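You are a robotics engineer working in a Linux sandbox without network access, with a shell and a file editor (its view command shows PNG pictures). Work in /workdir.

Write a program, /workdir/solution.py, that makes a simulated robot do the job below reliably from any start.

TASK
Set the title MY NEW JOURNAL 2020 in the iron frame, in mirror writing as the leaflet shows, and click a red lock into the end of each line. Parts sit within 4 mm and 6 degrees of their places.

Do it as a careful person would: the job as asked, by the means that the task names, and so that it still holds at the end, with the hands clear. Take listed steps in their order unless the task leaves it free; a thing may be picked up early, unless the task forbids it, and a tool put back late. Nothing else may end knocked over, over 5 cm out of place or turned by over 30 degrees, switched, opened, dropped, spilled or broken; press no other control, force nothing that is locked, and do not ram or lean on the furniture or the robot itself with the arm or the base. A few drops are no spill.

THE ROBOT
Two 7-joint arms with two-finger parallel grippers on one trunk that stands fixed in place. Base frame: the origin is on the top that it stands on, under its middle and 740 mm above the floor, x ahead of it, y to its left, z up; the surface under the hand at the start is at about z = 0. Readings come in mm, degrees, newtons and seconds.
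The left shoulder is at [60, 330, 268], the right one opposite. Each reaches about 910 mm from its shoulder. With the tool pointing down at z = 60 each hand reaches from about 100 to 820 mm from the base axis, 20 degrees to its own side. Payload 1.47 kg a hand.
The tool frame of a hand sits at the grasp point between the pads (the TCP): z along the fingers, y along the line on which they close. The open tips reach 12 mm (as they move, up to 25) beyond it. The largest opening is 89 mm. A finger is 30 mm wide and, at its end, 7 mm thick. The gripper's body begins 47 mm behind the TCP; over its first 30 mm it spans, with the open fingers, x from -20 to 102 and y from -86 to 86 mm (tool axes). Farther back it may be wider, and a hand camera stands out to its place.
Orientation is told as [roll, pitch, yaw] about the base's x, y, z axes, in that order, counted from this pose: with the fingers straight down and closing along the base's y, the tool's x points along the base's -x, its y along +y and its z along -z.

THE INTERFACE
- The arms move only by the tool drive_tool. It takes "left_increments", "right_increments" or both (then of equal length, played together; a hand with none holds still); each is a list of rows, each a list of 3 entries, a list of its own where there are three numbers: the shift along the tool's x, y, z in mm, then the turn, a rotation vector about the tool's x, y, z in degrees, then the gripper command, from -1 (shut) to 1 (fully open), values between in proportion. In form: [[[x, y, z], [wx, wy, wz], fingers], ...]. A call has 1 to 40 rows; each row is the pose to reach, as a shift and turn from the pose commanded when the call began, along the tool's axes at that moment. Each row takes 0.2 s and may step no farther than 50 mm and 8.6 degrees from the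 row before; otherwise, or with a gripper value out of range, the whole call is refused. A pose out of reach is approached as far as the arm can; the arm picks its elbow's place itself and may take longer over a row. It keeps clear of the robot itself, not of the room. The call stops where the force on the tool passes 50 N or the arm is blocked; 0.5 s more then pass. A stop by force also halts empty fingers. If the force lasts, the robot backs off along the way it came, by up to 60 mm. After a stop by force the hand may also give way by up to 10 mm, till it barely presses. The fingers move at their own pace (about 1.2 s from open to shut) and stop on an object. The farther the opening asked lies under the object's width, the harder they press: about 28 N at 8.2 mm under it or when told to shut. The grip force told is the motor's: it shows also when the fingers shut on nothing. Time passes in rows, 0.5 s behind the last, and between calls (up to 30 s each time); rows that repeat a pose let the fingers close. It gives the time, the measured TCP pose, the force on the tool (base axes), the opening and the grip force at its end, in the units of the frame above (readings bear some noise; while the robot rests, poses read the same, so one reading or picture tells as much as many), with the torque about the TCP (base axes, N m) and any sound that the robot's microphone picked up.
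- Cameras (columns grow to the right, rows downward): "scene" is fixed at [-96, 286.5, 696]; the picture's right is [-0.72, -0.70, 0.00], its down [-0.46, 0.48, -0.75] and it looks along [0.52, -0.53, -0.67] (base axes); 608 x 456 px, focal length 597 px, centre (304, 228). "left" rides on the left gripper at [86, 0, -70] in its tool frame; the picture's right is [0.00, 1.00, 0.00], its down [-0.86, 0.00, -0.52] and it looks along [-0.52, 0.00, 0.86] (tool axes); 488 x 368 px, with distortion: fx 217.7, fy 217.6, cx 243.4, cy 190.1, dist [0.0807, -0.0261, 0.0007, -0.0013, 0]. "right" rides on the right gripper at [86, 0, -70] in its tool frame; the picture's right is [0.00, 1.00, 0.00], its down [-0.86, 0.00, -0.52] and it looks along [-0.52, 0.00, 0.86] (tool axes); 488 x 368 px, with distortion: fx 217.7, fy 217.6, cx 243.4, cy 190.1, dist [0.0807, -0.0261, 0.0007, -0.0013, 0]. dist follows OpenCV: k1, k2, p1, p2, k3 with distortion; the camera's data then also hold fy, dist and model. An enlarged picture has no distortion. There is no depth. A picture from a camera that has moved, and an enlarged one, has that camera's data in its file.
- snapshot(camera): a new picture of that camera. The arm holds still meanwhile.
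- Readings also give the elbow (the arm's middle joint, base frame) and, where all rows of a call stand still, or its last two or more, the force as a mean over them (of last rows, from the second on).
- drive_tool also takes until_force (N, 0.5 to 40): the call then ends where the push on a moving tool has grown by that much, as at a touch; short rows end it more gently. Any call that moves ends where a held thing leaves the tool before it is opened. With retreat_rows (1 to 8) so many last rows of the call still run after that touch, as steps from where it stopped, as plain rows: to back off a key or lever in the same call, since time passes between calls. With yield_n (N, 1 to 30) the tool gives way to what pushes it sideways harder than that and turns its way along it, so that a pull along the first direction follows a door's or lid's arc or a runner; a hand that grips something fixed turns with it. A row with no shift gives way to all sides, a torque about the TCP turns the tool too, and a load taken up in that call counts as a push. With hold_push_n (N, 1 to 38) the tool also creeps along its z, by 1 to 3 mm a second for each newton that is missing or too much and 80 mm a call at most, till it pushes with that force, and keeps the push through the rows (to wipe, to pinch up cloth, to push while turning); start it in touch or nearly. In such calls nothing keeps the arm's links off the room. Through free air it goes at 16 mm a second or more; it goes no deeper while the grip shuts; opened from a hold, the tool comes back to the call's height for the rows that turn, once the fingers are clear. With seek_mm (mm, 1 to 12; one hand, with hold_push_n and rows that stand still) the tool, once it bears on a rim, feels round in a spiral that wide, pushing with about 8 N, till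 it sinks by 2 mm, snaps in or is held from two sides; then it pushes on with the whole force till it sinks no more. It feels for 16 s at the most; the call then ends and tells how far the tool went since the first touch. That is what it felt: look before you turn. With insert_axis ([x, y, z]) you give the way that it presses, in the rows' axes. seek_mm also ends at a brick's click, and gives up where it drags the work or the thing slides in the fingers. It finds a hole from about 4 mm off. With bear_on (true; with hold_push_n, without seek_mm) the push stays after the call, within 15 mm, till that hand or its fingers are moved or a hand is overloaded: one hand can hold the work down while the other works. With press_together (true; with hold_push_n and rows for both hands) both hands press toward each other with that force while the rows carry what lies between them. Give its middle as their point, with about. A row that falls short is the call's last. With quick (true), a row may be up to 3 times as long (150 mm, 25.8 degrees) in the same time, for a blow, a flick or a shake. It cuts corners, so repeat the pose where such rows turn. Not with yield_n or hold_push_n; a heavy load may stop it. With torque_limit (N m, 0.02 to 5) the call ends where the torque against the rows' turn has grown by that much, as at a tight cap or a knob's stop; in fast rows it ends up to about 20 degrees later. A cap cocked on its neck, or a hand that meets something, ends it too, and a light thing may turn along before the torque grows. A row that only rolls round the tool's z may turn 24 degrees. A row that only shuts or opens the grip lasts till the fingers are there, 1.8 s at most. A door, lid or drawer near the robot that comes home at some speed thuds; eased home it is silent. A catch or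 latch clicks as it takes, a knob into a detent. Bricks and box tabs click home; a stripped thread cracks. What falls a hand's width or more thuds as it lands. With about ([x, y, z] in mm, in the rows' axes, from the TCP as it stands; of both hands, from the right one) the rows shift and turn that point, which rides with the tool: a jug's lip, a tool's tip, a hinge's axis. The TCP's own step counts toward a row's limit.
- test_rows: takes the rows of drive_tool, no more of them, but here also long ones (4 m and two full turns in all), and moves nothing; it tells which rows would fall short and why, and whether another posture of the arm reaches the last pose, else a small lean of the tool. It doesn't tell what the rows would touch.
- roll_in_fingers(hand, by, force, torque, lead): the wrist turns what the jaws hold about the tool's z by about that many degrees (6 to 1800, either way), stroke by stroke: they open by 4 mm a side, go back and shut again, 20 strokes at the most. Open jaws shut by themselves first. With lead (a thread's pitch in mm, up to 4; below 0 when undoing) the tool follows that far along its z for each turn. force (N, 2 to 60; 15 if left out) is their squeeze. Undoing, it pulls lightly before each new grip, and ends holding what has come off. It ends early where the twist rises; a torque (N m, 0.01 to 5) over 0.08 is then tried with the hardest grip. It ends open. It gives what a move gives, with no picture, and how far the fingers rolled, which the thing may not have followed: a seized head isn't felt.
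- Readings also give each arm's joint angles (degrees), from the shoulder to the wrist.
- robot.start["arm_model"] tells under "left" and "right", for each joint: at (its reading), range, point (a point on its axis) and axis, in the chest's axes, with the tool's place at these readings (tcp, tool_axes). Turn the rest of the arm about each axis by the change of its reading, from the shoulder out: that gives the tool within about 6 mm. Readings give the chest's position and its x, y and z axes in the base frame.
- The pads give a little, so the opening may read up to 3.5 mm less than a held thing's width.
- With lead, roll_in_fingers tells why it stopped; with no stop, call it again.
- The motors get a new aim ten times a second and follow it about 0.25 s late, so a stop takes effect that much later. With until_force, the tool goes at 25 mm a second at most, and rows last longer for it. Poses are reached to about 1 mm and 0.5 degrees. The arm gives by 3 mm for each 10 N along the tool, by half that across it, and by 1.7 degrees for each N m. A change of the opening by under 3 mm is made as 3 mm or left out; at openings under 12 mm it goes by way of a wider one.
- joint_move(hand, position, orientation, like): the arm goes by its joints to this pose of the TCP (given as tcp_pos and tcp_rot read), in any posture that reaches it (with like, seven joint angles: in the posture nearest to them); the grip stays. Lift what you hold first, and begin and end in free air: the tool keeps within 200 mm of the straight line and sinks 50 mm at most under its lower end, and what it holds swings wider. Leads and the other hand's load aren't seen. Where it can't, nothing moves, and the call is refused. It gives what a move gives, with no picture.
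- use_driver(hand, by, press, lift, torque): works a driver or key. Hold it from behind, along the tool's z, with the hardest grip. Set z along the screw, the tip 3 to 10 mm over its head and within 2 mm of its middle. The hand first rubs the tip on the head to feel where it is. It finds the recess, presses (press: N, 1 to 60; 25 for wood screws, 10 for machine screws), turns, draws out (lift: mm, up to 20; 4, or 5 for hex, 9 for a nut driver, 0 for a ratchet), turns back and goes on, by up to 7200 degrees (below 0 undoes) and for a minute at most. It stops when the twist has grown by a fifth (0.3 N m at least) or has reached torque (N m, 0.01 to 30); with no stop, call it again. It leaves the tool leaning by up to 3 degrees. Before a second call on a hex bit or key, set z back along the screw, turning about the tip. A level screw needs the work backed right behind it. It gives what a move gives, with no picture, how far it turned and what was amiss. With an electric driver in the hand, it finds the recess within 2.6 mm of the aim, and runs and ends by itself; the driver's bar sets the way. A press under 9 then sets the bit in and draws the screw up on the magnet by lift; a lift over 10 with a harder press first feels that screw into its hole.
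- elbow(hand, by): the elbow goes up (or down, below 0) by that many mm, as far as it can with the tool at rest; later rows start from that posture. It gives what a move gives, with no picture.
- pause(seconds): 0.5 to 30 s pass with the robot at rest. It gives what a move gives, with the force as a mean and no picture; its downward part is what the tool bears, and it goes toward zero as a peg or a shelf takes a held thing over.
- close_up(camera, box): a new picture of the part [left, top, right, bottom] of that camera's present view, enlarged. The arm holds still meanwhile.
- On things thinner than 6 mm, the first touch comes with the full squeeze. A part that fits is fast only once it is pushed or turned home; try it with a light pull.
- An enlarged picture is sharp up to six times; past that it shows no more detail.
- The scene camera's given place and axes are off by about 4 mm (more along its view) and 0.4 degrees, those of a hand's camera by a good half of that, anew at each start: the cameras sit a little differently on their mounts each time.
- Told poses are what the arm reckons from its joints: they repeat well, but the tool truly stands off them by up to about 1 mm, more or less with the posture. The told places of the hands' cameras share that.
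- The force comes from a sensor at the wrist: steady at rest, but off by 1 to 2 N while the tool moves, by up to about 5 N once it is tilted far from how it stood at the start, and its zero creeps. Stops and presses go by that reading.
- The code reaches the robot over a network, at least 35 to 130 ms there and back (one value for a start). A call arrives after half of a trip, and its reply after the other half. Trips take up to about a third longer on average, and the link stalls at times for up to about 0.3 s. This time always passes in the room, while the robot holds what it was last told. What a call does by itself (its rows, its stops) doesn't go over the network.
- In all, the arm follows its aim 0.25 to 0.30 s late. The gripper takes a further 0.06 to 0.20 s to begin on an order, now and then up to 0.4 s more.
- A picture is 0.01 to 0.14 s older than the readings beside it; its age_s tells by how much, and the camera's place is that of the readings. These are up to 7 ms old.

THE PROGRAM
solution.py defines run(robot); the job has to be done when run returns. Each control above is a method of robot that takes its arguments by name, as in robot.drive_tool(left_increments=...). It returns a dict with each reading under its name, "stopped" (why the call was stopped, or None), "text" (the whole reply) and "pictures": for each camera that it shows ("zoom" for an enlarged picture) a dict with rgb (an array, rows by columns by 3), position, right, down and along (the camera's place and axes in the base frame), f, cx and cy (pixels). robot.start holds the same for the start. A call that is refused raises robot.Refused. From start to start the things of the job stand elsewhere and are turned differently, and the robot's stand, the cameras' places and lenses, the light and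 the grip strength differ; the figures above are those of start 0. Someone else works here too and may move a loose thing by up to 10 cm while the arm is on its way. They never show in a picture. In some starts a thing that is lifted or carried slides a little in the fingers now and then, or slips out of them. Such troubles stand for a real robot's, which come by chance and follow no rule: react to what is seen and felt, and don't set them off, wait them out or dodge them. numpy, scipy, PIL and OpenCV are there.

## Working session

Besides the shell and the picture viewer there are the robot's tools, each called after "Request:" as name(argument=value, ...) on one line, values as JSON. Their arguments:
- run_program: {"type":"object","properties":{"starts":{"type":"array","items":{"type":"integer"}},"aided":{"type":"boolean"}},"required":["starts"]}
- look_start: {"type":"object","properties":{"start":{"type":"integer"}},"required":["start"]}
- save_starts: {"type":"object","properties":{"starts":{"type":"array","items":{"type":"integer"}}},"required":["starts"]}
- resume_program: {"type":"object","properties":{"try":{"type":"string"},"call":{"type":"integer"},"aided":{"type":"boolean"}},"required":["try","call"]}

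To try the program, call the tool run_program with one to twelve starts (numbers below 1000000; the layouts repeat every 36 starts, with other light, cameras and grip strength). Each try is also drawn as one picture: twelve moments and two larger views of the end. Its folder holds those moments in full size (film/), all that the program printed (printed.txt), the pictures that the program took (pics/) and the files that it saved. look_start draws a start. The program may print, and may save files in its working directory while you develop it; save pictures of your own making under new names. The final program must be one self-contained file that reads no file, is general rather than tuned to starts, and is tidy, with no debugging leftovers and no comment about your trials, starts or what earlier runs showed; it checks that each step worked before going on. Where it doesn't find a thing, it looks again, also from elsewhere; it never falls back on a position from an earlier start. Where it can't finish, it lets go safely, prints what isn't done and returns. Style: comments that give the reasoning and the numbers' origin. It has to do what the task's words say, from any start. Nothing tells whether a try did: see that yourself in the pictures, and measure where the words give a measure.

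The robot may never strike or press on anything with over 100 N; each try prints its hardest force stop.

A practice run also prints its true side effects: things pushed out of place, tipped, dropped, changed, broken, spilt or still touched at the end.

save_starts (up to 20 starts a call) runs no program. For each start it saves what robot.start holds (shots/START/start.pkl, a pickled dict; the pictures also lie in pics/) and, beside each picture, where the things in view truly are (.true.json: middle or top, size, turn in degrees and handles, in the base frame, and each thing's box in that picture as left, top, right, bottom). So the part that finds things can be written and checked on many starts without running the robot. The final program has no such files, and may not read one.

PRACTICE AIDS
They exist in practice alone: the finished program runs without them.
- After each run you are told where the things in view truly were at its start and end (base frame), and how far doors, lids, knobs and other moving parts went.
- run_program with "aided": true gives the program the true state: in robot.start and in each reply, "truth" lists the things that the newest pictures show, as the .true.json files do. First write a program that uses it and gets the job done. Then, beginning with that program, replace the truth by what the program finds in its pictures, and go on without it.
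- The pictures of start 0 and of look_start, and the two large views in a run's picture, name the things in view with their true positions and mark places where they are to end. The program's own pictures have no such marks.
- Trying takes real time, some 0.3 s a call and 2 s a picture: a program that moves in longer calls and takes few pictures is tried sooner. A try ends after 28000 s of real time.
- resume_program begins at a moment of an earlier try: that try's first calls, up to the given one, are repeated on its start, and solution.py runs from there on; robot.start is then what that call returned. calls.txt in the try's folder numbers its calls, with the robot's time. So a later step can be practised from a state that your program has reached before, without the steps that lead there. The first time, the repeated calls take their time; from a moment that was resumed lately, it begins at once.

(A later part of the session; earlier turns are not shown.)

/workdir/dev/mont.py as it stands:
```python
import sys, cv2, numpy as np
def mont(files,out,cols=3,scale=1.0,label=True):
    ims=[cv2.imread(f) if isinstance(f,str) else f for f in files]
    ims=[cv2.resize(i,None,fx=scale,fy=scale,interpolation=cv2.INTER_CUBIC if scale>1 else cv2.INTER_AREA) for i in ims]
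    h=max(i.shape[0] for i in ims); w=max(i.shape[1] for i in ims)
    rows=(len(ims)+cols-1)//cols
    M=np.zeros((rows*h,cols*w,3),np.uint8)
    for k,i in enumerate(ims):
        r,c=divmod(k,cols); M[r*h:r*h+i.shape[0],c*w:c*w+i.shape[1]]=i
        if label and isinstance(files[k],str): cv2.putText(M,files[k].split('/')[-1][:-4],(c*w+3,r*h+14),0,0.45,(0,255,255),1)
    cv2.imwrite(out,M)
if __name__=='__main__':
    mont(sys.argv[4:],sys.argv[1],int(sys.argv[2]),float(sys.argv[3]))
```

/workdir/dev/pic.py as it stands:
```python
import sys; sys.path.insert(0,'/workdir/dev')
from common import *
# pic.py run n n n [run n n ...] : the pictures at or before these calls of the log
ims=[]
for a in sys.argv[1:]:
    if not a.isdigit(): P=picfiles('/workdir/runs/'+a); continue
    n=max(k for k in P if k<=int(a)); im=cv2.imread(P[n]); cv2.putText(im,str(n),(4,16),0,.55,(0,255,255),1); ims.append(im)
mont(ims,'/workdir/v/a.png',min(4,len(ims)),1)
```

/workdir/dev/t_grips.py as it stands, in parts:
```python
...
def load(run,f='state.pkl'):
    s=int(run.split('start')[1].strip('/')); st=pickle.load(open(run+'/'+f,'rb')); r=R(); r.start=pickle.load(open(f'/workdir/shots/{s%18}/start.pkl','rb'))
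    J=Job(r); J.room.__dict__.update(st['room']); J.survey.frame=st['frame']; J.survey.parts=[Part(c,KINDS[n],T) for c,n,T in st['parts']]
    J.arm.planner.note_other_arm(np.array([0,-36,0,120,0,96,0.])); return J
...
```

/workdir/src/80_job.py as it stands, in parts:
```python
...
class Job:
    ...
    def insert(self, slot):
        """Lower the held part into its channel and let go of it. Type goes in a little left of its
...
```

Request:
run_program(starts=[3,10,11,12,13,14,15,16,17,4])

```text
start 3: the program ran to its end; ended at 1040 s after 686 calls; force stops 0; side effects: none; picture: runs/019_start3/film.png
truly, at the start (base frame, mm): iron type frame middle [375.0, -170.0, 9.0], turned -90.0 degrees; letter m block middle [377.0, -333.0, 12.0], turned -134.0 degrees; letter y block middle [215.0, -438.0, 12.0], turned 116.0 degrees; star block middle [433.0, -465.0, 12.0], turned 49.0 degrees; letter n block middle [411.0, 38.0, 12.0], turned 13.0 degrees; letter e block middle [250.0, -4.0, 12.0], turned -171.0 degrees; letter w block middle [251.0, -136.0, 12.0], turned 76.0 degrees; letter j block middle [108.0, -154.0, 12.0], turned 154.0 degrees; letter o block middle [193.0, -188.0, 12.0], turned -15.0 degrees; letter u block middle [395.0, -417.0, 12.0], turned 137.0 degrees; letter r block middle [240.0, -73.0, 12.0], turned -124.0 degrees; letter n block middle [248.0, 79.0, 12.0], turned 178.0 degrees; letter a block middle [375.0, -478.0, 12.0], turned -122.0 degrees; letter l block middle [201.0, -131.0, 12.0], turned 49.0 degrees; figure two block middle [454.0, -309.0, 12.0], turned 68.0 degrees; figure nought block middle [452.0, -372.0, 12.0], turned 166.0 degrees
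truly, at the end (base frame, mm): iron type frame middle [375.0, -170.0, 9.0], turned -90.0 degrees; letter m block middle [422.0, -234.0, 20.0], turned -90.0 degrees; letter y block middle [422.0, -212.0, 20.0], turned -90.0 degrees; star block middle [422.0, -191.0, 20.0], turned -90.0 degrees; letter n block middle [422.0, -171.0, 20.0], turned -90.0 degrees; letter e block middle [422.0, -152.0, 20.0], turned -90.0 degrees; letter w block middle [422.0, -127.0, 20.0], turned -90.0 degrees; letter j block middle [375.0, -240.0, 20.0], turned -90.0 degrees; letter o block middle [375.0, -221.0, 20.0], turned 90.0 degrees; letter u block middle [375.0, -200.0, 20.0], turned -90.0 degrees; letter r block middle [375.0, -180.0, 20.0], turned -90.0 degrees; letter n block middle [375.0, -159.0, 20.0], turned 90.0 degrees; letter a block middle [375.0, -139.0, 20.0], turned -90.0 degrees; letter l block middle [375.0, -119.0, 20.0], turned -90.0 degrees; figure two block middle [328.0, -216.0, 20.0], turned -90.0 degrees; figure nought block middle [328.0, -192.0, 20.0], turned 90.0 degrees
TROUBLE A 371 stopped in row 3 (right hand): the arm was blocked (forearm on somethi
TROUBLE A 372 stopped in row 2 (right hand): the arm was blocked (forearm on somethi
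TROUBLE A 373 stopped in row 2 (right hand): the arm was blocked (forearm on somethi
TROUBLE A 374 stopped in row 2 (right hand): the arm was blocked (forearm on somethi
TROUBLE A 375 stopped in row 2 (right hand): the arm was blocked (forearm on somethi
TROUBLE A 376 stopped in row 1 (right hand): the arm was blocked (forearm on somethi
TROUBLE A 377 stopped in row 1 (right hand): the arm was blocked (forearm on somethi
calls 686 real 958 s cpu 51

start 10: the program ran to its end; ended at 1249 s after 821 calls; force stops 0; side effects: none; picture: runs/019_start10/film.png
truly, at the start (base frame, mm): iron type frame middle [375.0, -270.0, 9.0], turned -90.0 degrees; letter m block middle [233.0, -211.0, 12.0], turned -3.0 degrees; star block middle [346.0, -506.0, 12.0], turned -37.0 degrees; letter n block middle [419.0, 11.0, 12.0], turned -161.0 degrees; letter e block middle [128.0, 17.0, 12.0], turned -108.0 degrees; letter w block middle [328.0, -430.0, 12.0], turned -125.0 degrees; letter j block middle [189.0, -141.0, 12.0], turned -130.0 degrees; letter o block middle [235.0, -17.0, 12.0], turned 115.0 degrees; letter u block middle [438.0, -428.0, 12.0], turned 54.0 degrees; letter r block middle [456.0, -53.0, 12.0], turned -131.0 degrees; letter n block middle [195.0, -290.0, 12.0], turned -69.0 degrees; letter l block middle [127.0, -203.0, 12.0], turned 129.0 degrees; figure two block middle [236.0, -437.0, 12.0], turned -35.0 degrees; figure nought block middle [492.0, -286.0, 12.0], turned 149.0 degrees; figure two block middle [181.0, -191.0, 12.0], turned -55.0 degrees; figure nought block middle [393.0, -580.0, 12.0], turned 65.0 degrees
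truly, at the end (base frame, mm): iron type frame middle [375.0, -270.0, 9.0], turned -90.0 degrees; letter m block middle [422.0, -334.0, 20.0], turned -90.0 degrees; letter y block middle [422.0, -312.0, 20.0], turned -90.0 degrees; star block middle [422.0, -291.0, 20.0], turned -90.0 degrees; letter n block middle [375.0, -259.0, 20.0], turned 90.0 degrees; letter e block middle [422.0, -251.0, 20.0], turned -90.0 degrees; letter w block middle [422.0, -226.0, 20.0], turned -90.0 degrees; letter j block middle [375.0, -340.0, 20.0], turned -90.0 degrees; letter o block middle [375.0, -321.0, 20.0], turned -90.0 degrees; letter u block middle [375.0, -300.0, 20.0], turned -90.0 degrees; letter r block middle [375.0, -280.0, 20.0], turned -90.0 degrees; letter n block middle [422.0, -271.0, 20.0], turned -90.0 degrees; letter a block middle [375.0, -238.0, 20.0], turned -90.0 degrees; letter l block middle [274.0, -210.0, 9.0], turned -78.0 degrees; figure two block middle [236.0, -437.0, 12.0], turned -35.0 degrees; figure nought block middle [492.0, -286.0, 12.0], turned 149.0 degrees
TROUBLE L 429 the part slipped out of the fingers
Stopped: it is nowhere to be seen. Not set: L 2 0 2 0 # # #
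calls 821 real 1203 s cpu 238

start 11: the program ran to its end; ended at 1045 s after 696 calls; force stops 0; side effects: none; picture: runs/019_start11/film.png
truly, at the start (base frame, mm): iron type frame middle [375.0, -170.0, 9.0], turned -90.0 degrees; letter m block middle [153.0, -67.0, 12.0], turned -2.0 degrees; letter y block middle [151.0, -267.0, 12.0], turned -132.0 degrees; star block middle [321.0, -1.0, 12.0], turned -133.0 degrees; letter n block middle [363.0, -328.0, 12.0], turned 26.0 degrees; letter e block middle [182.0, 17.0, 12.0], turned -116.0 degrees; letter w block middle [96.0, -190.0, 12.0], turned 73.0 degrees; letter j block middle [205.0, -247.0, 12.0], turned 118.0 degrees; letter o block middle [293.0, -428.0, 12.0], turned -74.0 degrees; letter u block middle [469.0, -469.0, 12.0], turned 65.0 degrees; letter r block middle [421.0, -7.0, 12.0], turned 1.0 degrees; letter n block middle [446.0, 128.0, 12.0], turned 136.0 degrees; letter a block middle [560.0, -387.0, 12.0], turned -81.0 degrees; letter l block middle [283.0, -302.0, 12.0], turned 21.0 degrees; figure two block middle [189.0, -317.0, 12.0], turned -140.0 degrees; figure nought block middle [364.0, -422.0, 12.0], turned -97.0 degrees
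truly, at the end (base frame, mm): iron type frame middle [375.0, -170.0, 9.0], turned -90.0 degrees; letter m block middle [422.0, -234.0, 20.0], turned -90.0 degrees; letter y block middle [422.0, -212.0, 20.0], turned -90.0 degrees; star block middle [422.0, -191.0, 20.0], turned 90.0 degrees; letter n block middle [422.0, -171.0, 20.0], turned 90.0 degrees; letter e block middle [422.0, -151.0, 20.0], turned -90.0 degrees; letter w block middle [422.0, -127.0, 20.0], turned -90.0 degrees; letter j block middle [375.0, -240.0, 20.0], turned -90.0 degrees; letter o block middle [375.0, -221.0, 20.0], turned 90.0 degrees; letter u block middle [375.0, -200.0, 20.0], turned -90.0 degrees; letter r block middle [375.0, -180.0, 20.0], turned -90.0 degrees; letter n block middle [375.0, -159.0, 20.0], turned -90.0 degrees; letter a block middle [375.0, -139.0, 20.0], turned -90.0 degrees; letter l block middle [375.0, -119.0, 20.0], turned -90.0 degrees; figure two block middle [328.0, -168.0, 20.0], turned -90.0 degrees; figure nought block middle [328.0, -192.0, 20.0], turned -90.0 degrees
TROUBLE O 274 the part slipped out of the fingers
calls 696 real 957 s cpu 55

start 12: the program ran to its end; ended at 929 s after 631 calls; force stops 0; side effects: none; picture: runs/019_start12/film.png
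truly, at the start (base frame, mm): iron type frame middle [416.0, -360.0, 9.0], turned -87.0 degrees; letter m block middle [439.0, -83.0, 12.0], turned 84.0 degrees; letter y block middle [275.0, -343.0, 12.0], turned -1.0 degrees; star block middle [342.0, -629.0, 12.0], turned -178.0 degrees; letter n block middle [178.0, -254.0, 12.0], turned -81.0 degrees; letter e block middle [504.0, -111.0, 12.0], turned -48.0 degrees; letter w block middle [221.0, -473.0, 12.0], turned 49.0 degrees; letter j block middle [470.0, -160.0, 12.0], turned 142.0 degrees; letter o block middle [320.0, -124.0, 12.0], turned 133.0 degrees; letter u block middle [431.0, -578.0, 12.0], turned -16.0 degrees; letter r block middle [250.0, -95.0, 12.0], turned 7.0 degrees; letter n block middle [398.0, -520.0, 12.0], turned 18.0 degrees; letter a block middle [483.0, -501.0, 12.0], turned -88.0 degrees; letter l block middle [497.0, -605.0, 12.0], turned -74.0 degrees; figure two block middle [116.0, -430.0, 12.0], turned 39.0 degrees; figure nought block middle [262.0, -670.0, 12.0], turned -91.0 degrees
truly, at the end (base frame, mm): iron type frame middle [416.0, -360.0, 9.0], turned -87.0 degrees; letter m block middle [466.0, -422.0, 20.0], turned -87.0 degrees; letter y block middle [465.0, -400.0, 20.0], turned -87.0 degrees; star block middle [464.0, -379.0, 20.0], turned 93.0 degrees; letter n block middle [415.0, -350.0, 20.0], turned -87.0 degrees; letter e block middle [462.0, -339.0, 20.0], turned -87.0 degrees; letter w block middle [461.0, -315.0, 20.0], turned -87.0 degrees; letter j block middle [419.0, -430.0, 20.0], turned -87.0 degrees; letter o block middle [418.0, -411.0, 20.0], turned -87.0 degrees; letter u block middle [417.0, -390.0, 20.0], turned -87.0 degrees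; letter r block middle [416.0, -370.0, 20.0], turned -87.0 degrees; letter n block middle [463.0, -359.0, 20.0], turned -87.0 degrees; letter a block middle [414.0, -329.0, 20.0], turned -87.0 degrees; letter l block middle [413.0, -309.0, 20.0], turned -87.0 degrees; figure two block middle [369.0, -360.0, 20.0], turned -87.0 degrees; figure nought block middle [370.0, -385.0, 20.0], turned -87.0 degrees
calls 631 real 890 s cpu 47

start 13: the program ran to its end; ended at 1122 s after 711 calls; force stops 0; side effects: none; picture: runs/019_start13/film.png
truly, at the start (base frame, mm): iron type frame middle [347.0, -108.0, 9.0], turned -97.0 degrees; letter m block middle [409.0, 91.0, 12.0], turned 123.0 degrees; letter y block middle [364.0, -427.0, 12.0], turned -99.0 degrees; star block middle [64.0, -174.0, 12.0], turned -175.0 degrees; letter n block middle [198.0, 18.0, 12.0], turned 14.0 degrees; letter e block middle [319.0, 103.0, 12.0], turned 105.0 degrees; letter w block middle [326.0, -269.0, 12.0], turned -46.0 degrees; letter j block middle [150.0, -210.0, 12.0], turned 75.0 degrees; letter o block middle [235.0, 165.0, 12.0], turned 116.0 degrees; letter u block middle [206.0, -224.0, 12.0], turned -171.0 degrees; letter r block middle [124.0, -34.0, 12.0], turned 7.0 degrees; letter n block middle [290.0, 59.0, 12.0], turned 75.0 degrees; letter a block middle [196.0, -288.0, 12.0], turned 2.0 degrees; letter l block middle [390.0, -271.0, 12.0], turned -36.0 degrees; figure two block middle [278.0, -380.0, 12.0], turned -48.0 degrees; figure nought block middle [289.0, -322.0, 12.0], turned -142.0 degrees
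truly, at the end (base frame, mm): iron type frame middle [347.0, -108.0, 9.0], turned -97.0 degrees; letter m block middle [385.0, -178.0, 20.0], turned -98.0 degrees; letter y block middle [388.0, -156.0, 20.0], turned -98.0 degrees; star block middle [391.0, -135.0, 20.0], turned -98.0 degrees; letter n block middle [349.0, -97.0, 20.0], turned -98.0 degrees; letter e block middle [396.0, -96.0, 20.0], turned -98.0 degrees; letter w block middle [399.0, -72.0, 20.0], turned -98.0 degrees; letter j block middle [338.0, -177.0, 20.0], turned -98.0 degrees; letter o block middle [340.0, -158.0, 20.0], turned -98.0 degrees; letter u block middle [343.0, -138.0, 20.0], turned -98.0 degrees; letter r block middle [346.0, -118.0, 20.0], turned -98.0 degrees; letter n block middle [393.0, -115.0, 20.0], turned -98.0 degrees; letter a block middle [351.0, -77.0, 20.0], turned -98.0 degrees; letter l block middle [354.0, -57.0, 20.0], turned -98.0 degrees; figure two block middle [301.0, -99.0, 20.0], turned -98.0 degrees; figure nought block middle [297.0, -123.0, 20.0], turned -98.0 degrees
calls 711 real 1022 s cpu 64

start 14: the program ran to its end; ended at 455 s after 288 calls; force stops 0; side effects: none; picture: runs/019_start14/film.png
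truly, at the start (base frame, mm): iron type frame middle [325.0, -120.0, 9.0], turned -90.0 degrees; letter m block middle [175.0, -193.0, 12.0], turned 150.0 degrees; letter y block middle [438.0, -49.0, 12.0], turned -122.0 degrees; star block middle [308.0, -408.0, 12.0], turned -89.0 degrees; letter n block middle [433.0, 83.0, 12.0], turned -133.0 degrees; letter e block middle [232.0, 70.0, 12.0], turned 172.0 degrees; letter w block middle [163.0, -115.0, 12.0], turned -132.0 degrees; letter j block middle [189.0, 1.0, 12.0], turned 98.0 degrees; letter o block middle [344.0, 121.0, 12.0], turned -45.0 degrees; letter u block middle [421.0, -401.0, 12.0], turned -90.0 degrees; letter r block middle [416.0, 185.0, 12.0], turned -158.0 degrees; letter n block middle [283.0, 30.0, 12.0], turned -170.0 degrees; letter a block middle [335.0, -337.0, 12.0], turned 71.0 degrees; letter l block middle [89.0, -83.0, 12.0], turned 88.0 degrees; figure two block middle [192.0, -262.0, 12.0], turned 71.0 degrees; figure nought block middle [355.0, -254.0, 12.0], turned 131.0 degrees
truly, at the end (base frame, mm): iron type frame middle [325.0, -120.0, 9.0], turned -90.0 degrees; letter m block middle [372.0, -184.0, 20.0], turned -90.0 degrees; letter y block middle [372.0, -162.0, 20.0], turned -90.0 degrees; star block middle [372.0, -141.0, 20.0], turned -90.0 degrees; letter n block middle [433.0, 83.0, 12.0], turned -133.0 degrees; letter e block middle [372.0, -101.0, 20.0], turned -90.0 degrees; letter w block middle [372.0, -76.0, 20.0], turned -90.0 degrees; letter j block middle [325.0, -190.0, 20.0], turned -90.0 degrees; letter o block middle [325.0, -170.0, 20.0], turned 90.0 degrees; letter u block middle [505.0, -350.0, 12.0], turned -85.0 degrees; letter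 r block middle [416.0, 185.0, 12.0], turned -158.0 degrees; letter n block middle [372.0, -121.0, 20.0], turned 90.0 degrees; letter a block middle [335.0, -337.0, 12.0], turned 71.0 degrees; letter l block middle [89.0, -83.0, 12.0], turned 88.0 degrees; figure two block middle [192.0, -262.0, 12.0], turned 71.0 degrees; figure nought block middle [355.0, -254.0, 12.0], turned 131.0 degrees
TROUBLE U 276 the fingers closed to 0 mm, not on it
TROUBLE U 281 it is no longer where it was seen
TROUBLE U 285 found no way to reach it
TROUBLE U 285 found no way to reach it
TROUBLE U 285 found no way to reach it
TROUBLE U 285 found no way to reach it
TROUBLE U 285 found no way to reach it
TROUBLE U 285 found no way to reach it
TROUBLE U 285 found no way to reach it
TROUBLE U 285 found no way to reach it
TROUBLE U 285 found no way to reach it
TROUBLE U 285 found no way to reach it
Stopped: found no way to reach it. Not set: U R N A L 2 0 2 0 # # #
calls 288 real 491 s cpu 107

start 15: the program ran to its end; ended at 613 s after 393 calls; force stops 0; side effects: none; picture: runs/019_start15/film.png
truly, at the start (base frame, mm): iron type frame middle [319.0, -318.0, 9.0], turned -90.0 degrees; letter m block middle [361.0, -130.0, 12.0], turned -7.0 degrees; letter y block middle [78.0, -229.0, 12.0], turned 87.0 degrees; letter n block middle [170.0, -365.0, 12.0], turned 106.0 degrees; letter e block middle [445.0, -118.0, 12.0], turned 174.0 degrees; letter w block middle [435.0, -301.0, 12.0], turned 147.0 degrees; letter j block middle [435.0, -418.0, 12.0], turned -92.0 degrees; letter o block middle [197.0, -150.0, 12.0], turned -94.0 degrees; letter r block middle [253.0, -167.0, 12.0], turned -141.0 degrees; letter n block middle [185.0, -22.0, 12.0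], turned -49.0 degrees; figure nought block middle [333.0, -477.0, 12.0], turned -41.0 degrees; figure two block middle [189.0, -218.0, 12.0], turned 65.0 degrees; figure nought block middle [439.0, -626.0, 12.0], turned 168.0 degrees; red line lock middle [315.0, -166.0, 10.0], turned 38.0 degrees; red line lock middle [247.0, -28.0, 10.0], turned -12.0 degrees; red line lock middle [182.0, -291.0, 10.0], turned -57.0 degrees
truly, at the end (base frame, mm): iron type frame middle [319.0, -318.0, 9.0], turned -90.0 degrees; letter m block middle [366.0, -382.0, 20.0], turned -90.0 degrees; letter y block middle [366.0, -360.0, 20.0], turned -90.0 degrees; star block middle [366.0, -339.0, 20.0], turned -90.0 degrees; letter n block middle [366.0, -318.0, 20.0], turned -90.0 degrees; letter e block middle [366.0, -299.0, 20.0], turned -90.0 degrees; letter w block middle [366.0, -274.0, 20.0], turned -89.0 degrees; letter j block middle [319.0, -387.0, 20.0], turned -90.0 degrees; letter o block middle [319.0, -368.0, 20.0], turned -90.0 degrees; letter u block middle [319.0, -348.0, 20.0], turned -90.0 degrees; letter r block middle [319.0, -327.0, 20.0], turned -90.0 degrees; letter n block middle [319.0, -307.0, 20.0], turned -90.0 degrees; letter a block middle [319.0, -286.0, 20.0], turned -90.0 degrees; letter l block middle [91.0, -440.0, 12.0], turned -142.0 degrees; figure two block middle [95.0, -543.0, 12.0], turned -145.0 degrees; figure nought block middle [333.0, -477.0, 12.0], turned -41.0 degrees
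TROUBLE L 390 found no way to reach it
TROUBLE L 390 found no way to reach it
TROUBLE L 390 found no way to reach it
TROUBLE L 390 found no way to reach it
TROUBLE L 390 found no way to reach it
TROUBLE L 390 found no way to reach it
TROUBLE L 390 found no way to reach it
TROUBLE L 390 found no way to reach it
TROUBLE L 390 found no way to reach it
TROUBLE L 390 found no way to reach it
TROUBLE L 390 found no way to reach it
TROUBLE L 390 found no way to reach it
Stopped: found no way to reach it. Not set: L 2 0 2 0 # # #
calls 393 real 557 s cpu 42

start 16: the program ran to its end; ended at 879 s after 579 calls; force stops 0; side effects: none; picture: runs/019_start16/film.png
truly, at the start (base frame, mm): iron type frame middle [382.0, -263.0, 9.0], turned -93.0 degrees; letter m block middle [67.0, -71.0, 12.0], turned 55.0 degrees; letter y block middle [500.0, -532.0, 12.0], turned -148.0 degrees; star block middle [393.0, -394.0, 12.0], turned 63.0 degrees; letter n block middle [494.0, -46.0, 12.0], turned -79.0 degrees; letter e block middle [495.0, -162.0, 12.0], turned -19.0 degrees; letter w block middle [312.0, -442.0, 12.0], turned 40.0 degrees; letter j block middle [551.0, 3.0, 12.0], turned 5.0 degrees; letter o block middle [182.0, -87.0, 12.0], turned 170.0 degrees; letter u block middle [313.0, -524.0, 12.0], turned -148.0 degrees; letter r block middle [202.0, -200.0, 12.0], turned -114.0 degrees; letter n block middle [395.0, -110.0, 12.0], turned 163.0 degrees; letter a block middle [413.0, -550.0, 12.0], turned -12.0 degrees; figure two block middle [219.0, -443.0, 12.0], turned -53.0 degrees; figure nought block middle [423.0, -451.0, 12.0], turned 105.0 degrees; figure two block middle [443.0, 28.0, 12.0], turned -39.0 degrees
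truly, at the end (base frame, mm): iron type frame middle [382.0, -263.0, 9.0], turned -93.0 degrees; letter m block middle [425.0, -330.0, 20.0], turned -93.0 degrees; letter y block middle [427.0, -308.0, 20.0], turned -93.0 degrees; star block middle [428.0, -287.0, 20.0], turned 87.0 degrees; letter n block middle [383.0, -252.0, 20.0], turned 87.0 degrees; letter e block middle [430.0, -247.0, 20.0], turned -93.0 degrees; letter w block middle [432.0, -222.0, 20.0], turned -94.0 degrees; letter j block middle [378.0, -333.0, 20.0], turned -93.0 degrees; letter o block middle [379.0, -314.0, 20.0], turned -93.0 degrees; letter u block middle [380.0, -293.0, 20.0], turned -93.0 degrees; letter r block middle [381.0, -273.0, 20.0], turned -93.0 degrees; letter n block middle [429.0, -266.0, 20.0], turned 87.0 degrees; letter a block middle [384.0, -232.0, 20.0], turned -93.0 degrees; letter l block middle [385.0, -211.0, 20.0], turned -94.0 degrees; figure two block middle [333.0, -306.0, 20.0], turned -94.0 degrees; figure nought block middle [334.0, -282.0, 20.0], turned 86.0 degrees
TROUBLE M 74 it is no longer where it was seen
TROUBLE W 236 the part slipped out of the fingers
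TROUBLE L 445 it has slid in the fingers
TROUBLE 0 576 found no way to reach it
TROUBLE 0 576 found no way to reach it
TROUBLE 0 576 found no way to reach it
TROUBLE 0 576 found no way to reach it
TROUBLE 0 576 found no way to reach it
TROUBLE 0 576 found no way to reach it
TROUBLE 0 576 found no way to reach it
TROUBLE 0 576 found no way to reach it
TROUBLE 0 576 found no way to reach it
TROUBLE 0 576 found no way to reach it
TROUBLE 0 576 found no way to reach it
TROUBLE 0 576 found no way to reach it
Stopped: found no way to reach it. Not set: 0 # # #
calls 579 real 801 s cpu 71

start 17: the program ran to its end; ended at 1571 s after 1057 calls; force stops 0; side effects: none; picture: runs/019_start17/film.png
truly, at the start (base frame, mm): iron type frame middle [367.0, -411.0, 9.0], turned -92.0 degrees; letter m block middle [252.0, -450.0, 12.0], turned 174.0 degrees; letter y block middle [173.0, -547.0, 12.0], turned -135.0 degrees; star block middle [493.0, -401.0, 12.0], turned -58.0 degrees; letter n block middle [235.0, -174.0, 12.0], turned 71.0 degrees; letter e block middle [399.0, -87.0, 12.0], turned 32.0 degrees; letter w block middle [144.0, -483.0, 12.0], turned 171.0 degrees; letter j block middle [153.0, -249.0, 12.0], turned 15.0 degrees; letter o block middle [333.0, -264.0, 12.0], turned -131.0 degrees; letter u block middle [490.0, -513.0, 12.0], turned -177.0 degrees; letter r block middle [216.0, -230.0, 12.0], turned -132.0 degrees; letter n block middle [231.0, -283.0, 12.0], turned -23.0 degrees; letter a block middle [451.0, -565.0, 12.0], turned -4.0 degrees; letter l block middle [112.0, -624.0, 12.0], turned 81.0 degrees; figure two block middle [376.0, -562.0, 12.0], turned 13.0 degrees; figure nought block middle [290.0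, -690.0, 12.0], turned -50.0 degrees
truly, at the end (base frame, mm): iron type frame middle [367.0, -411.0, 9.0], turned -92.0 degrees; letter m block middle [412.0, -477.0, 20.0], turned -92.0 degrees; letter y block middle [413.0, -455.0, 20.0], turned -92.0 degrees; star block middle [414.0, -434.0, 20.0], turned -92.0 degrees; letter n block middle [367.0, -400.0, 20.0], turned 88.0 degrees; letter e block middle [415.0, -394.0, 20.0], turned -92.0 degrees; letter w block middle [415.0, -369.0, 20.0], turned -92.0 degrees; letter j block middle [365.0, -481.0, 20.0], turned -92.0 degrees; letter o block middle [366.0, -462.0, 20.0], turned -92.0 degrees; letter u block middle [366.0, -441.0, 20.0], turned -92.0 degrees; letter r block middle [367.0, -421.0, 20.0], turned -92.0 degrees; letter n block middle [414.0, -413.0, 20.0], turned 88.0 degrees; letter a block middle [409.0, -529.0, 11.0], turned -153.0 degrees; letter l block middle [112.0, -624.0, 12.0], turned 81.0 degrees; figure two block middle [376.0, -562.0, 12.0], turned 13.0 degrees; figure nought block middle [290.0, -690.0, 12.0], turned -50.0 degrees
TROUBLE A 472 the part slipped out of the fingers
Stopped: it is nowhere to be seen. Not set: A L 2 0 2 0 # # #
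calls 1057 real 1339 s cpu 179

start 4: the program ran to its end; ended at 1014 s after 680 calls; force stops 0; side effects: none; picture: runs/019_start4/film.png
truly, at the start (base frame, mm): iron type frame middle [375.0, -370.0, 9.0], turned -90.0 degrees; letter m block middle [250.0, -290.0, 12.0], turned 2.0 degrees; letter y block middle [541.0, -693.0, 12.0], turned 106.0 degrees; star block middle [146.0, -470.0, 12.0], turned -14.0 degrees; letter n block middle [318.0, -131.0, 12.0], turned -150.0 degrees; letter e block middle [424.0, -85.0, 12.0], turned -45.0 degrees; letter w block middle [403.0, -587.0, 12.0], turned 116.0 degrees; letter j block middle [418.0, -524.0, 12.0], turned -99.0 degrees; letter o block middle [104.0, -208.0, 12.0], turned 153.0 degrees; letter u block middle [473.0, -607.0, 12.0], turned -31.0 degrees; letter r block middle [439.0, -143.0, 12.0], turned -74.0 degrees; letter n block middle [260.0, -134.0, 12.0], turned 145.0 degrees; letter a block middle [493.0, -515.0, 12.0], turned -176.0 degrees; letter l block middle [284.0, -603.0, 12.0], turned -77.0 degrees; figure two block middle [494.0, -345.0, 12.0], turned 56.0 degrees; figure nought block middle [199.0, -438.0, 12.0], turned -53.0 degrees
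truly, at the end (base frame, mm): iron type frame middle [375.0, -370.0, 9.0], turned -90.0 degrees; letter m block middle [422.0, -434.0, 20.0], turned -90.0 degrees; letter y block middle [422.0, -412.0, 20.0], turned -90.0 degrees; star block middle [422.0, -391.0, 20.0], turned 90.0 degrees; letter n block middle [422.0, -371.0, 20.0], turned -90.0 degrees; letter e block middle [422.0, -351.0, 20.0], turned -90.0 degrees; letter w block middle [422.0, -327.0, 20.0], turned -90.0 degrees; letter j block middle [375.0, -440.0, 20.0], turned -90.0 degrees; letter o block middle [375.0, -421.0, 20.0], turned -90.0 degrees; letter u block middle [375.0, -400.0, 20.0], turned -90.0 degrees; letter r block middle [375.0, -380.0, 20.0], turned -90.0 degrees; letter n block middle [375.0, -359.0, 20.0], turned -90.0 degrees; letter a block middle [375.0, -339.0, 20.0], turned -90.0 degrees; letter l block middle [375.0, -319.0, 20.0], turned -90.0 degrees; figure two block middle [328.0, -416.0, 20.0], turned -90.0 degrees; figure nought block middle [328.0, -392.0, 20.0], turned 90.0 degrees
TROUBLE M 57 something has come into the fingers' way
calls 680 real 921 s cpu 45
```

```bash
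cd /workdir; sed -n '/^356 /,/^382 /p' runs/019_start3/log.txt | cut -c1-330; for s in 14 15 16; do python3 - <<E
import pickle,numpy as np
st=pickle.load(open('/workdir/runs/019_start$s/end.pkl','rb')); print($s,'wall',st['room']['wall'],st['room']['back'],[(n,round(c,2),T[:2,3].round().tolist(),round(float(np.degrees(np.arctan2(T[1,0],T[0,0]))))) for c,n,T in st['parts']])
E
done; python3 - <<'E'
import sys; sys.path.insert(0,'/workdir/dev')
from common import *
mont([cv2.imread(sorted(glob.glob(f'/workdir/runs/019_start{s}/film/*'))[-1]) for s in (14,15,16)]+[cv2.imread(f) for f in sorted(glob.glob('/workdir/runs/019_start3/film/*'))[6:9]],'/workdir/v/b.png',3,1)
E
ls runs/019_start3/film; python3 dev/pic.py 019_start14 282 283 284 285
```

```text
356 drive t544 [376.0,-154.4,48.2] [-0.1,0.0,-90.3] F[-0.3,1.4,-0.3] w26.0 by[-15.0,-0.0,0.0] q[29,1,0,151,0,28,-61] STOP touch
   # slid 1.2
357 drive t545 [375.5,-154.0,47.9] [-0.1,-0.1,-90.3] F[0.7,-0.2,-0.3] w26.0 by[0.8,0.0,-0.0] q[29,1,0,151,0,28,-60]
358 drive t547 [375.5,-153.7,44.8] [-0.1,-0.1,-90.3] F[-0.3,-0.3,0.3] w26.0 by[0.0,0.0,9.5] q[29,1,0,151,0,28,-60] STOP touch
   # floor 8.3
359 drive t548 [375.5,-153.7,44.7] [-0.1,-0.1,-90.3] F[-0.2,-0.4,-0.1] w32.0 by[-0.0,0.0,-0.0] q[29,1,0,151,0,28,-60]
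360 drive t549 [375.1,-154.0,70.2] [-0.1,-0.1,-90.3] F[-0.1,-0.4,-0.1] w32.0 by[-0.0,-0.0,-25.3] q[29,-3,0,151,0,33,-60]
361 pause t550 [375.2,-154.0,69.9] [-0.1,-0.1,-90.3] F[-0.2,-0.4,-0.2] w32.0
362 close
   # seated 0.62 [ 0.2 -0.7  0.5]
   # PART A
363 drive t552 [375.2,-154.0,69.9] [-0.1,-0.1,-90.3] F[-0.3,-0.4,-0.1] w38.8 by[-0.0,0.0,-0.0] q[29,-3,0,151,0,33,-60]
364 joint t555 [378.0,-470.4,80.1] [0.0,0.0,-122.8] F[-0.1,-0.3,-0.2] w38.8 q[-91,-19,70,152,30,39,-103] dq[4,3,-4,0,-4,-2,3]
365 test_ every row is in reach
366 pause t556 [378.3,-470.2,80.3] [0.1,-0.1,-122.7] F[-0.1,-0.4,-0.1] w38.8
367 close
368 drive t558 [378.4,-473.0,68.3] [0.0,0.0,-122.7] F[-0.3,-0.3,-0.2] w38.8 by[-1.9,1.7,12.0] q[-90,-13,69,152,22,34,-98]
369 drive t562 [378.7,-473.5,37.1] [0.0,-0.1,-122.7] F[-0.4,-0.3,-0.1] w38.8 by[0.0,0.0,32.0] q[-104,5,78,154,-11,26,-73]
370 drive t563 [378.8,-473.4,37.1] [0.0,0.0,-122.7] F[-0.2,-0.2,0.1] w26.0 by[0.0,0.0,-0.0] q[-104,5,78,154,-11,26,-73]
371 drive t564 [376.4,-467.5,55.8] [-0.4,0.0,-122.1] F[-0.3,-0.4,-0.2] w26.0 by[0.0,0.0,-44.0] q[-133,10,106,153,-19,31,-68] STOP stopped in row 3 (right hand): the arm was blocked (forearm on something outside); the commanded pose is now the measured one
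   # TROUBLE A stopped in row 3 (right hand): the arm was blocked (forearm on something outside); the commanded pose is now the measured one
372 drive t565 [377.3,-459.9,59.7] [-0.3,-0.8,-120.5] F[-0.2,-0.5,-0.2] w26.0 by[-0.0,-0.2,-24.8] q[-134,12,110,154,-22,33,-65] STOP stopped in row 2 (right hand): the arm was blocked (forearm on something outside); the commanded pose is now the measured one
   # TROUBLE A stopped in row 2 (right hand): the arm was blocked (forearm on something outside); the commanded pose is now the measured one
373 drive t566 [376.8,-455.7,61.5] [-0.5,-1.3,-119.9] F[-0.3,-0.4,0.1] w26.0 by[-0.3,-0.1,-20.9] q[-135,12,111,154,-23,34,-64] STOP stopped in row 2 (right hand): the arm was blocked (forearm on something outside); the commanded pose is now the measured one
   # TROUBLE A stopped in row 2 (right hand): the arm was blocked (forearm on something outside); the commanded pose is now the measured one
374 drive t567 [376.9,-449.2,64.7] [-0.6,-2.1,-118.5] F[-0.3,-0.4,-0.1] w26.0 by[-0.4,-0.2,-19.2] q[-136,13,113,154,-25,35,-62] STOP stopped in row 2 (right hand): the arm was blocked (forearm on something outside); the commanded pose is now the measured one
   # TROUBLE A stopped in row 2 (right hand): the arm was blocked (forearm on something outside); the commanded pose is now the measured one
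375 drive t568 [377.0,-442.7,68.5] [-0.6,-2.8,-117.2] F[-0.1,-0.5,-0.2] w26.0 by[-0.6,-0.2,-16.1] q[-136,14,115,154,-27,37,-61] STOP stopped in row 2 (right hand): the arm was blocked (forearm on something outside); the commanded pose is now the measured one
   # TROUBLE A stopped in row 2 (right hand): the arm was blocked (forearm on something outside); the commanded pose is now the measured one
376 drive t569 [377.2,-436.5,72.0] [-0.6,-3.4,-115.8] F[0.0,-0.2,-0.2] w26.0 by[-0.6,-0.1,-12.3] q[-137,16,117,154,-29,38,-60] STOP stopped in row 1 (right hand): the arm was blocked (forearm on something outside); the commanded pose is now the measured one
   # TROUBLE A stopped in row 1 (right hand): the arm was blocked (forearm on something outside); the commanded pose is now the measured one
377 drive t571 [375.5,-429.5,75.5] [-1.0,-4.1,-114.6] F[0.0,-0.5,0.0] w26.0 by[-0.5,-0.1,-8.8] q[-142,15,124,154,-26,39,-61] STOP stopped in row 1 (right hand): the arm was blocked (forearm on something outside); the commanded pose is now the measured one
   # TROUBLE A stopped in row 1 (right hand): the arm was blocked (forearm on something outside); the commanded pose is now the measured one
378 drive t572 [375.3,-429.1,81.2] [-0.9,-4.1,-114.6] F[-0.2,-0.3,-0.2] w26.0 by[-0.4,-0.1,-5.4] q[-143,16,125,154,-27,40,-61]
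379 joint t575 [436.4,-21.2,91.0] [17.2,-19.0,-41.7] F[-0.8,-0.1,-0.3] w26.0 q[-86,-13,128,140,-26,15,-72] dq[3,-1,-3,0,2,-1,-1]
380 joint t579 [352.3,-397.4,83.9] [-6.3,-8.6,-114.2] F[0.3,-0.5,0.2] w26.0 q[-37,-14,29,155,0,45,-75] dq[1,0,-1,0,-1,0,0]
381 joint t580 [383.1,-363.2,80.3] [-0.2,-0.1,-114.6] F[-0.3,-0.5,-0.1] w26.0 q[-6,-12,0,157,0,35,-71] dq[1,0,0,0,0,0,0]
382 test_ every row is in reach
14 wall -477.5 675.0 [('0', 0.75, [355.0, -254.0], 131), ('#', 0.8, [91.0, -130.0], 80), ('2', 0.6, [193.0, -261.0], 71), ('0', 0.68, [271.0, -276.0], 143), ('1', 0.47, [429.0, 36.0], -100), ('N', 0.63, [434.0, 84.0], 47), ('A', 0.77, [335.0, -336.0], 71), ('9', 0.54, [182.0, -337.0], -92), ('R', 0.54, [416.0, 187.0], -158), ('#', 0.71, [166.0, 163.0], 67), ('L', 0.09, [215.0, 215.0], -90), ('1', 0.11, [252.0, 212.0], -90), ('1', 0.0, [280.0, 212.0], -89), ('L', 0.09, [378.0, 220.0], 125), ('#', 0.79, [550.0, 151.0], 138), ('L', 0.66, [89.0, -83.0], 88), ('2', 0.56, [103.0, -30.0], -112), ('U', 0.62, [504.0, -350.0], -85)]
15 wall -682.5 675.0 [('#', 0.73, [181.0, -291.0], 123), ('#', 0.79, [314.0, -166.0], 38), ('2', 0.5, [188.0, -218.0], 65), ('0', 0.69, [332.0, -477.0], 139), ('L', 0.66, [90.0, -440.0], -142), ('9', 0.6, [180.0, -538.0], -92), ('J', 0.1, [222.0, 20.0], -103), ('#', 0.61, [245.0, -27.0], 168), ('1', 0.64, [428.0, -164.0], -100), ('L', 0.1, [528.0, -110.0], 180), ('1', 0.16, [592.0, -85.0], -180), ('L', 0.09, [348.0, 12.0], 94), ('J', 0.11, [398.0, 15.0], -100), ('N', 0.02, [272.0, 20.0], 0), ('0', 0.59, [438.0, -626.0], 168), ('L', 0.16, [550.0, -628.0], -153), ('*', 0.12, [550.0, -582.0], 91), ('L', 0.1, [590.0, -610.0], 48), ('2', 0.7, [95.0, -543.0], -145), ('L', 0.13, [75.0, -455.0], -29), ('L', 0.15, [108.0, -430.0], -34)]
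16 wall -627.5 727.5 [('#', 0.75, [253.0, -331.0], 118), ('1', 0.57, [479.0, -114.0], -100), ('#', 0.79, [353.0, -40.0], 130), ('9', 0.61, [230.0, -487.0], -92), ('#', 0.79, [270.0, -33.0], 158), ('L', 0.3, [445.0, 72.0], 89), ('0', 0.59, [605.0, -537.0], 83), ('*', 0.14, [320.0, 78.0], -1), ('L', 0.17, [282.0, 78.0], -52), ('*', 0.15, [365.0, 75.0], 0), ('L', 0.15, [425.0, 75.0], 90), ('L', 0.24, [265.0, 75.0], -93), ('*', 0.14, [398.0, 75.0], -1), ('L', 0.25, [242.0, 168.0], -101), ('1', 0.16, [248.0, 225.0], 0), ('1', 0.29, [288.0, 172.0], -2), ('1', 0.17, [288.0, 235.0], -1), ('*', 0.2, [375.0, 220.0], 91), ('L', 0.23, [438.0, 220.0], 125), ('L', 0.17, [418.0, 282.0], -114), ('L', 0.12, [248.0, 295.0], -149), ('L', 0.18, [290.0, 310.0], -163), ('1', 0.28, [625.0, -42.0], 179), ('*', 0.12, [340.0, 75.0], 0)]
00_0s.png
01_42s.png
02_82s.png
03_121s.png
04_175s.png
05_241s.png
06_369s.png
07_515s.png
08_674s.png
09_793s.png
10_927s.png
11_1040s.png
```

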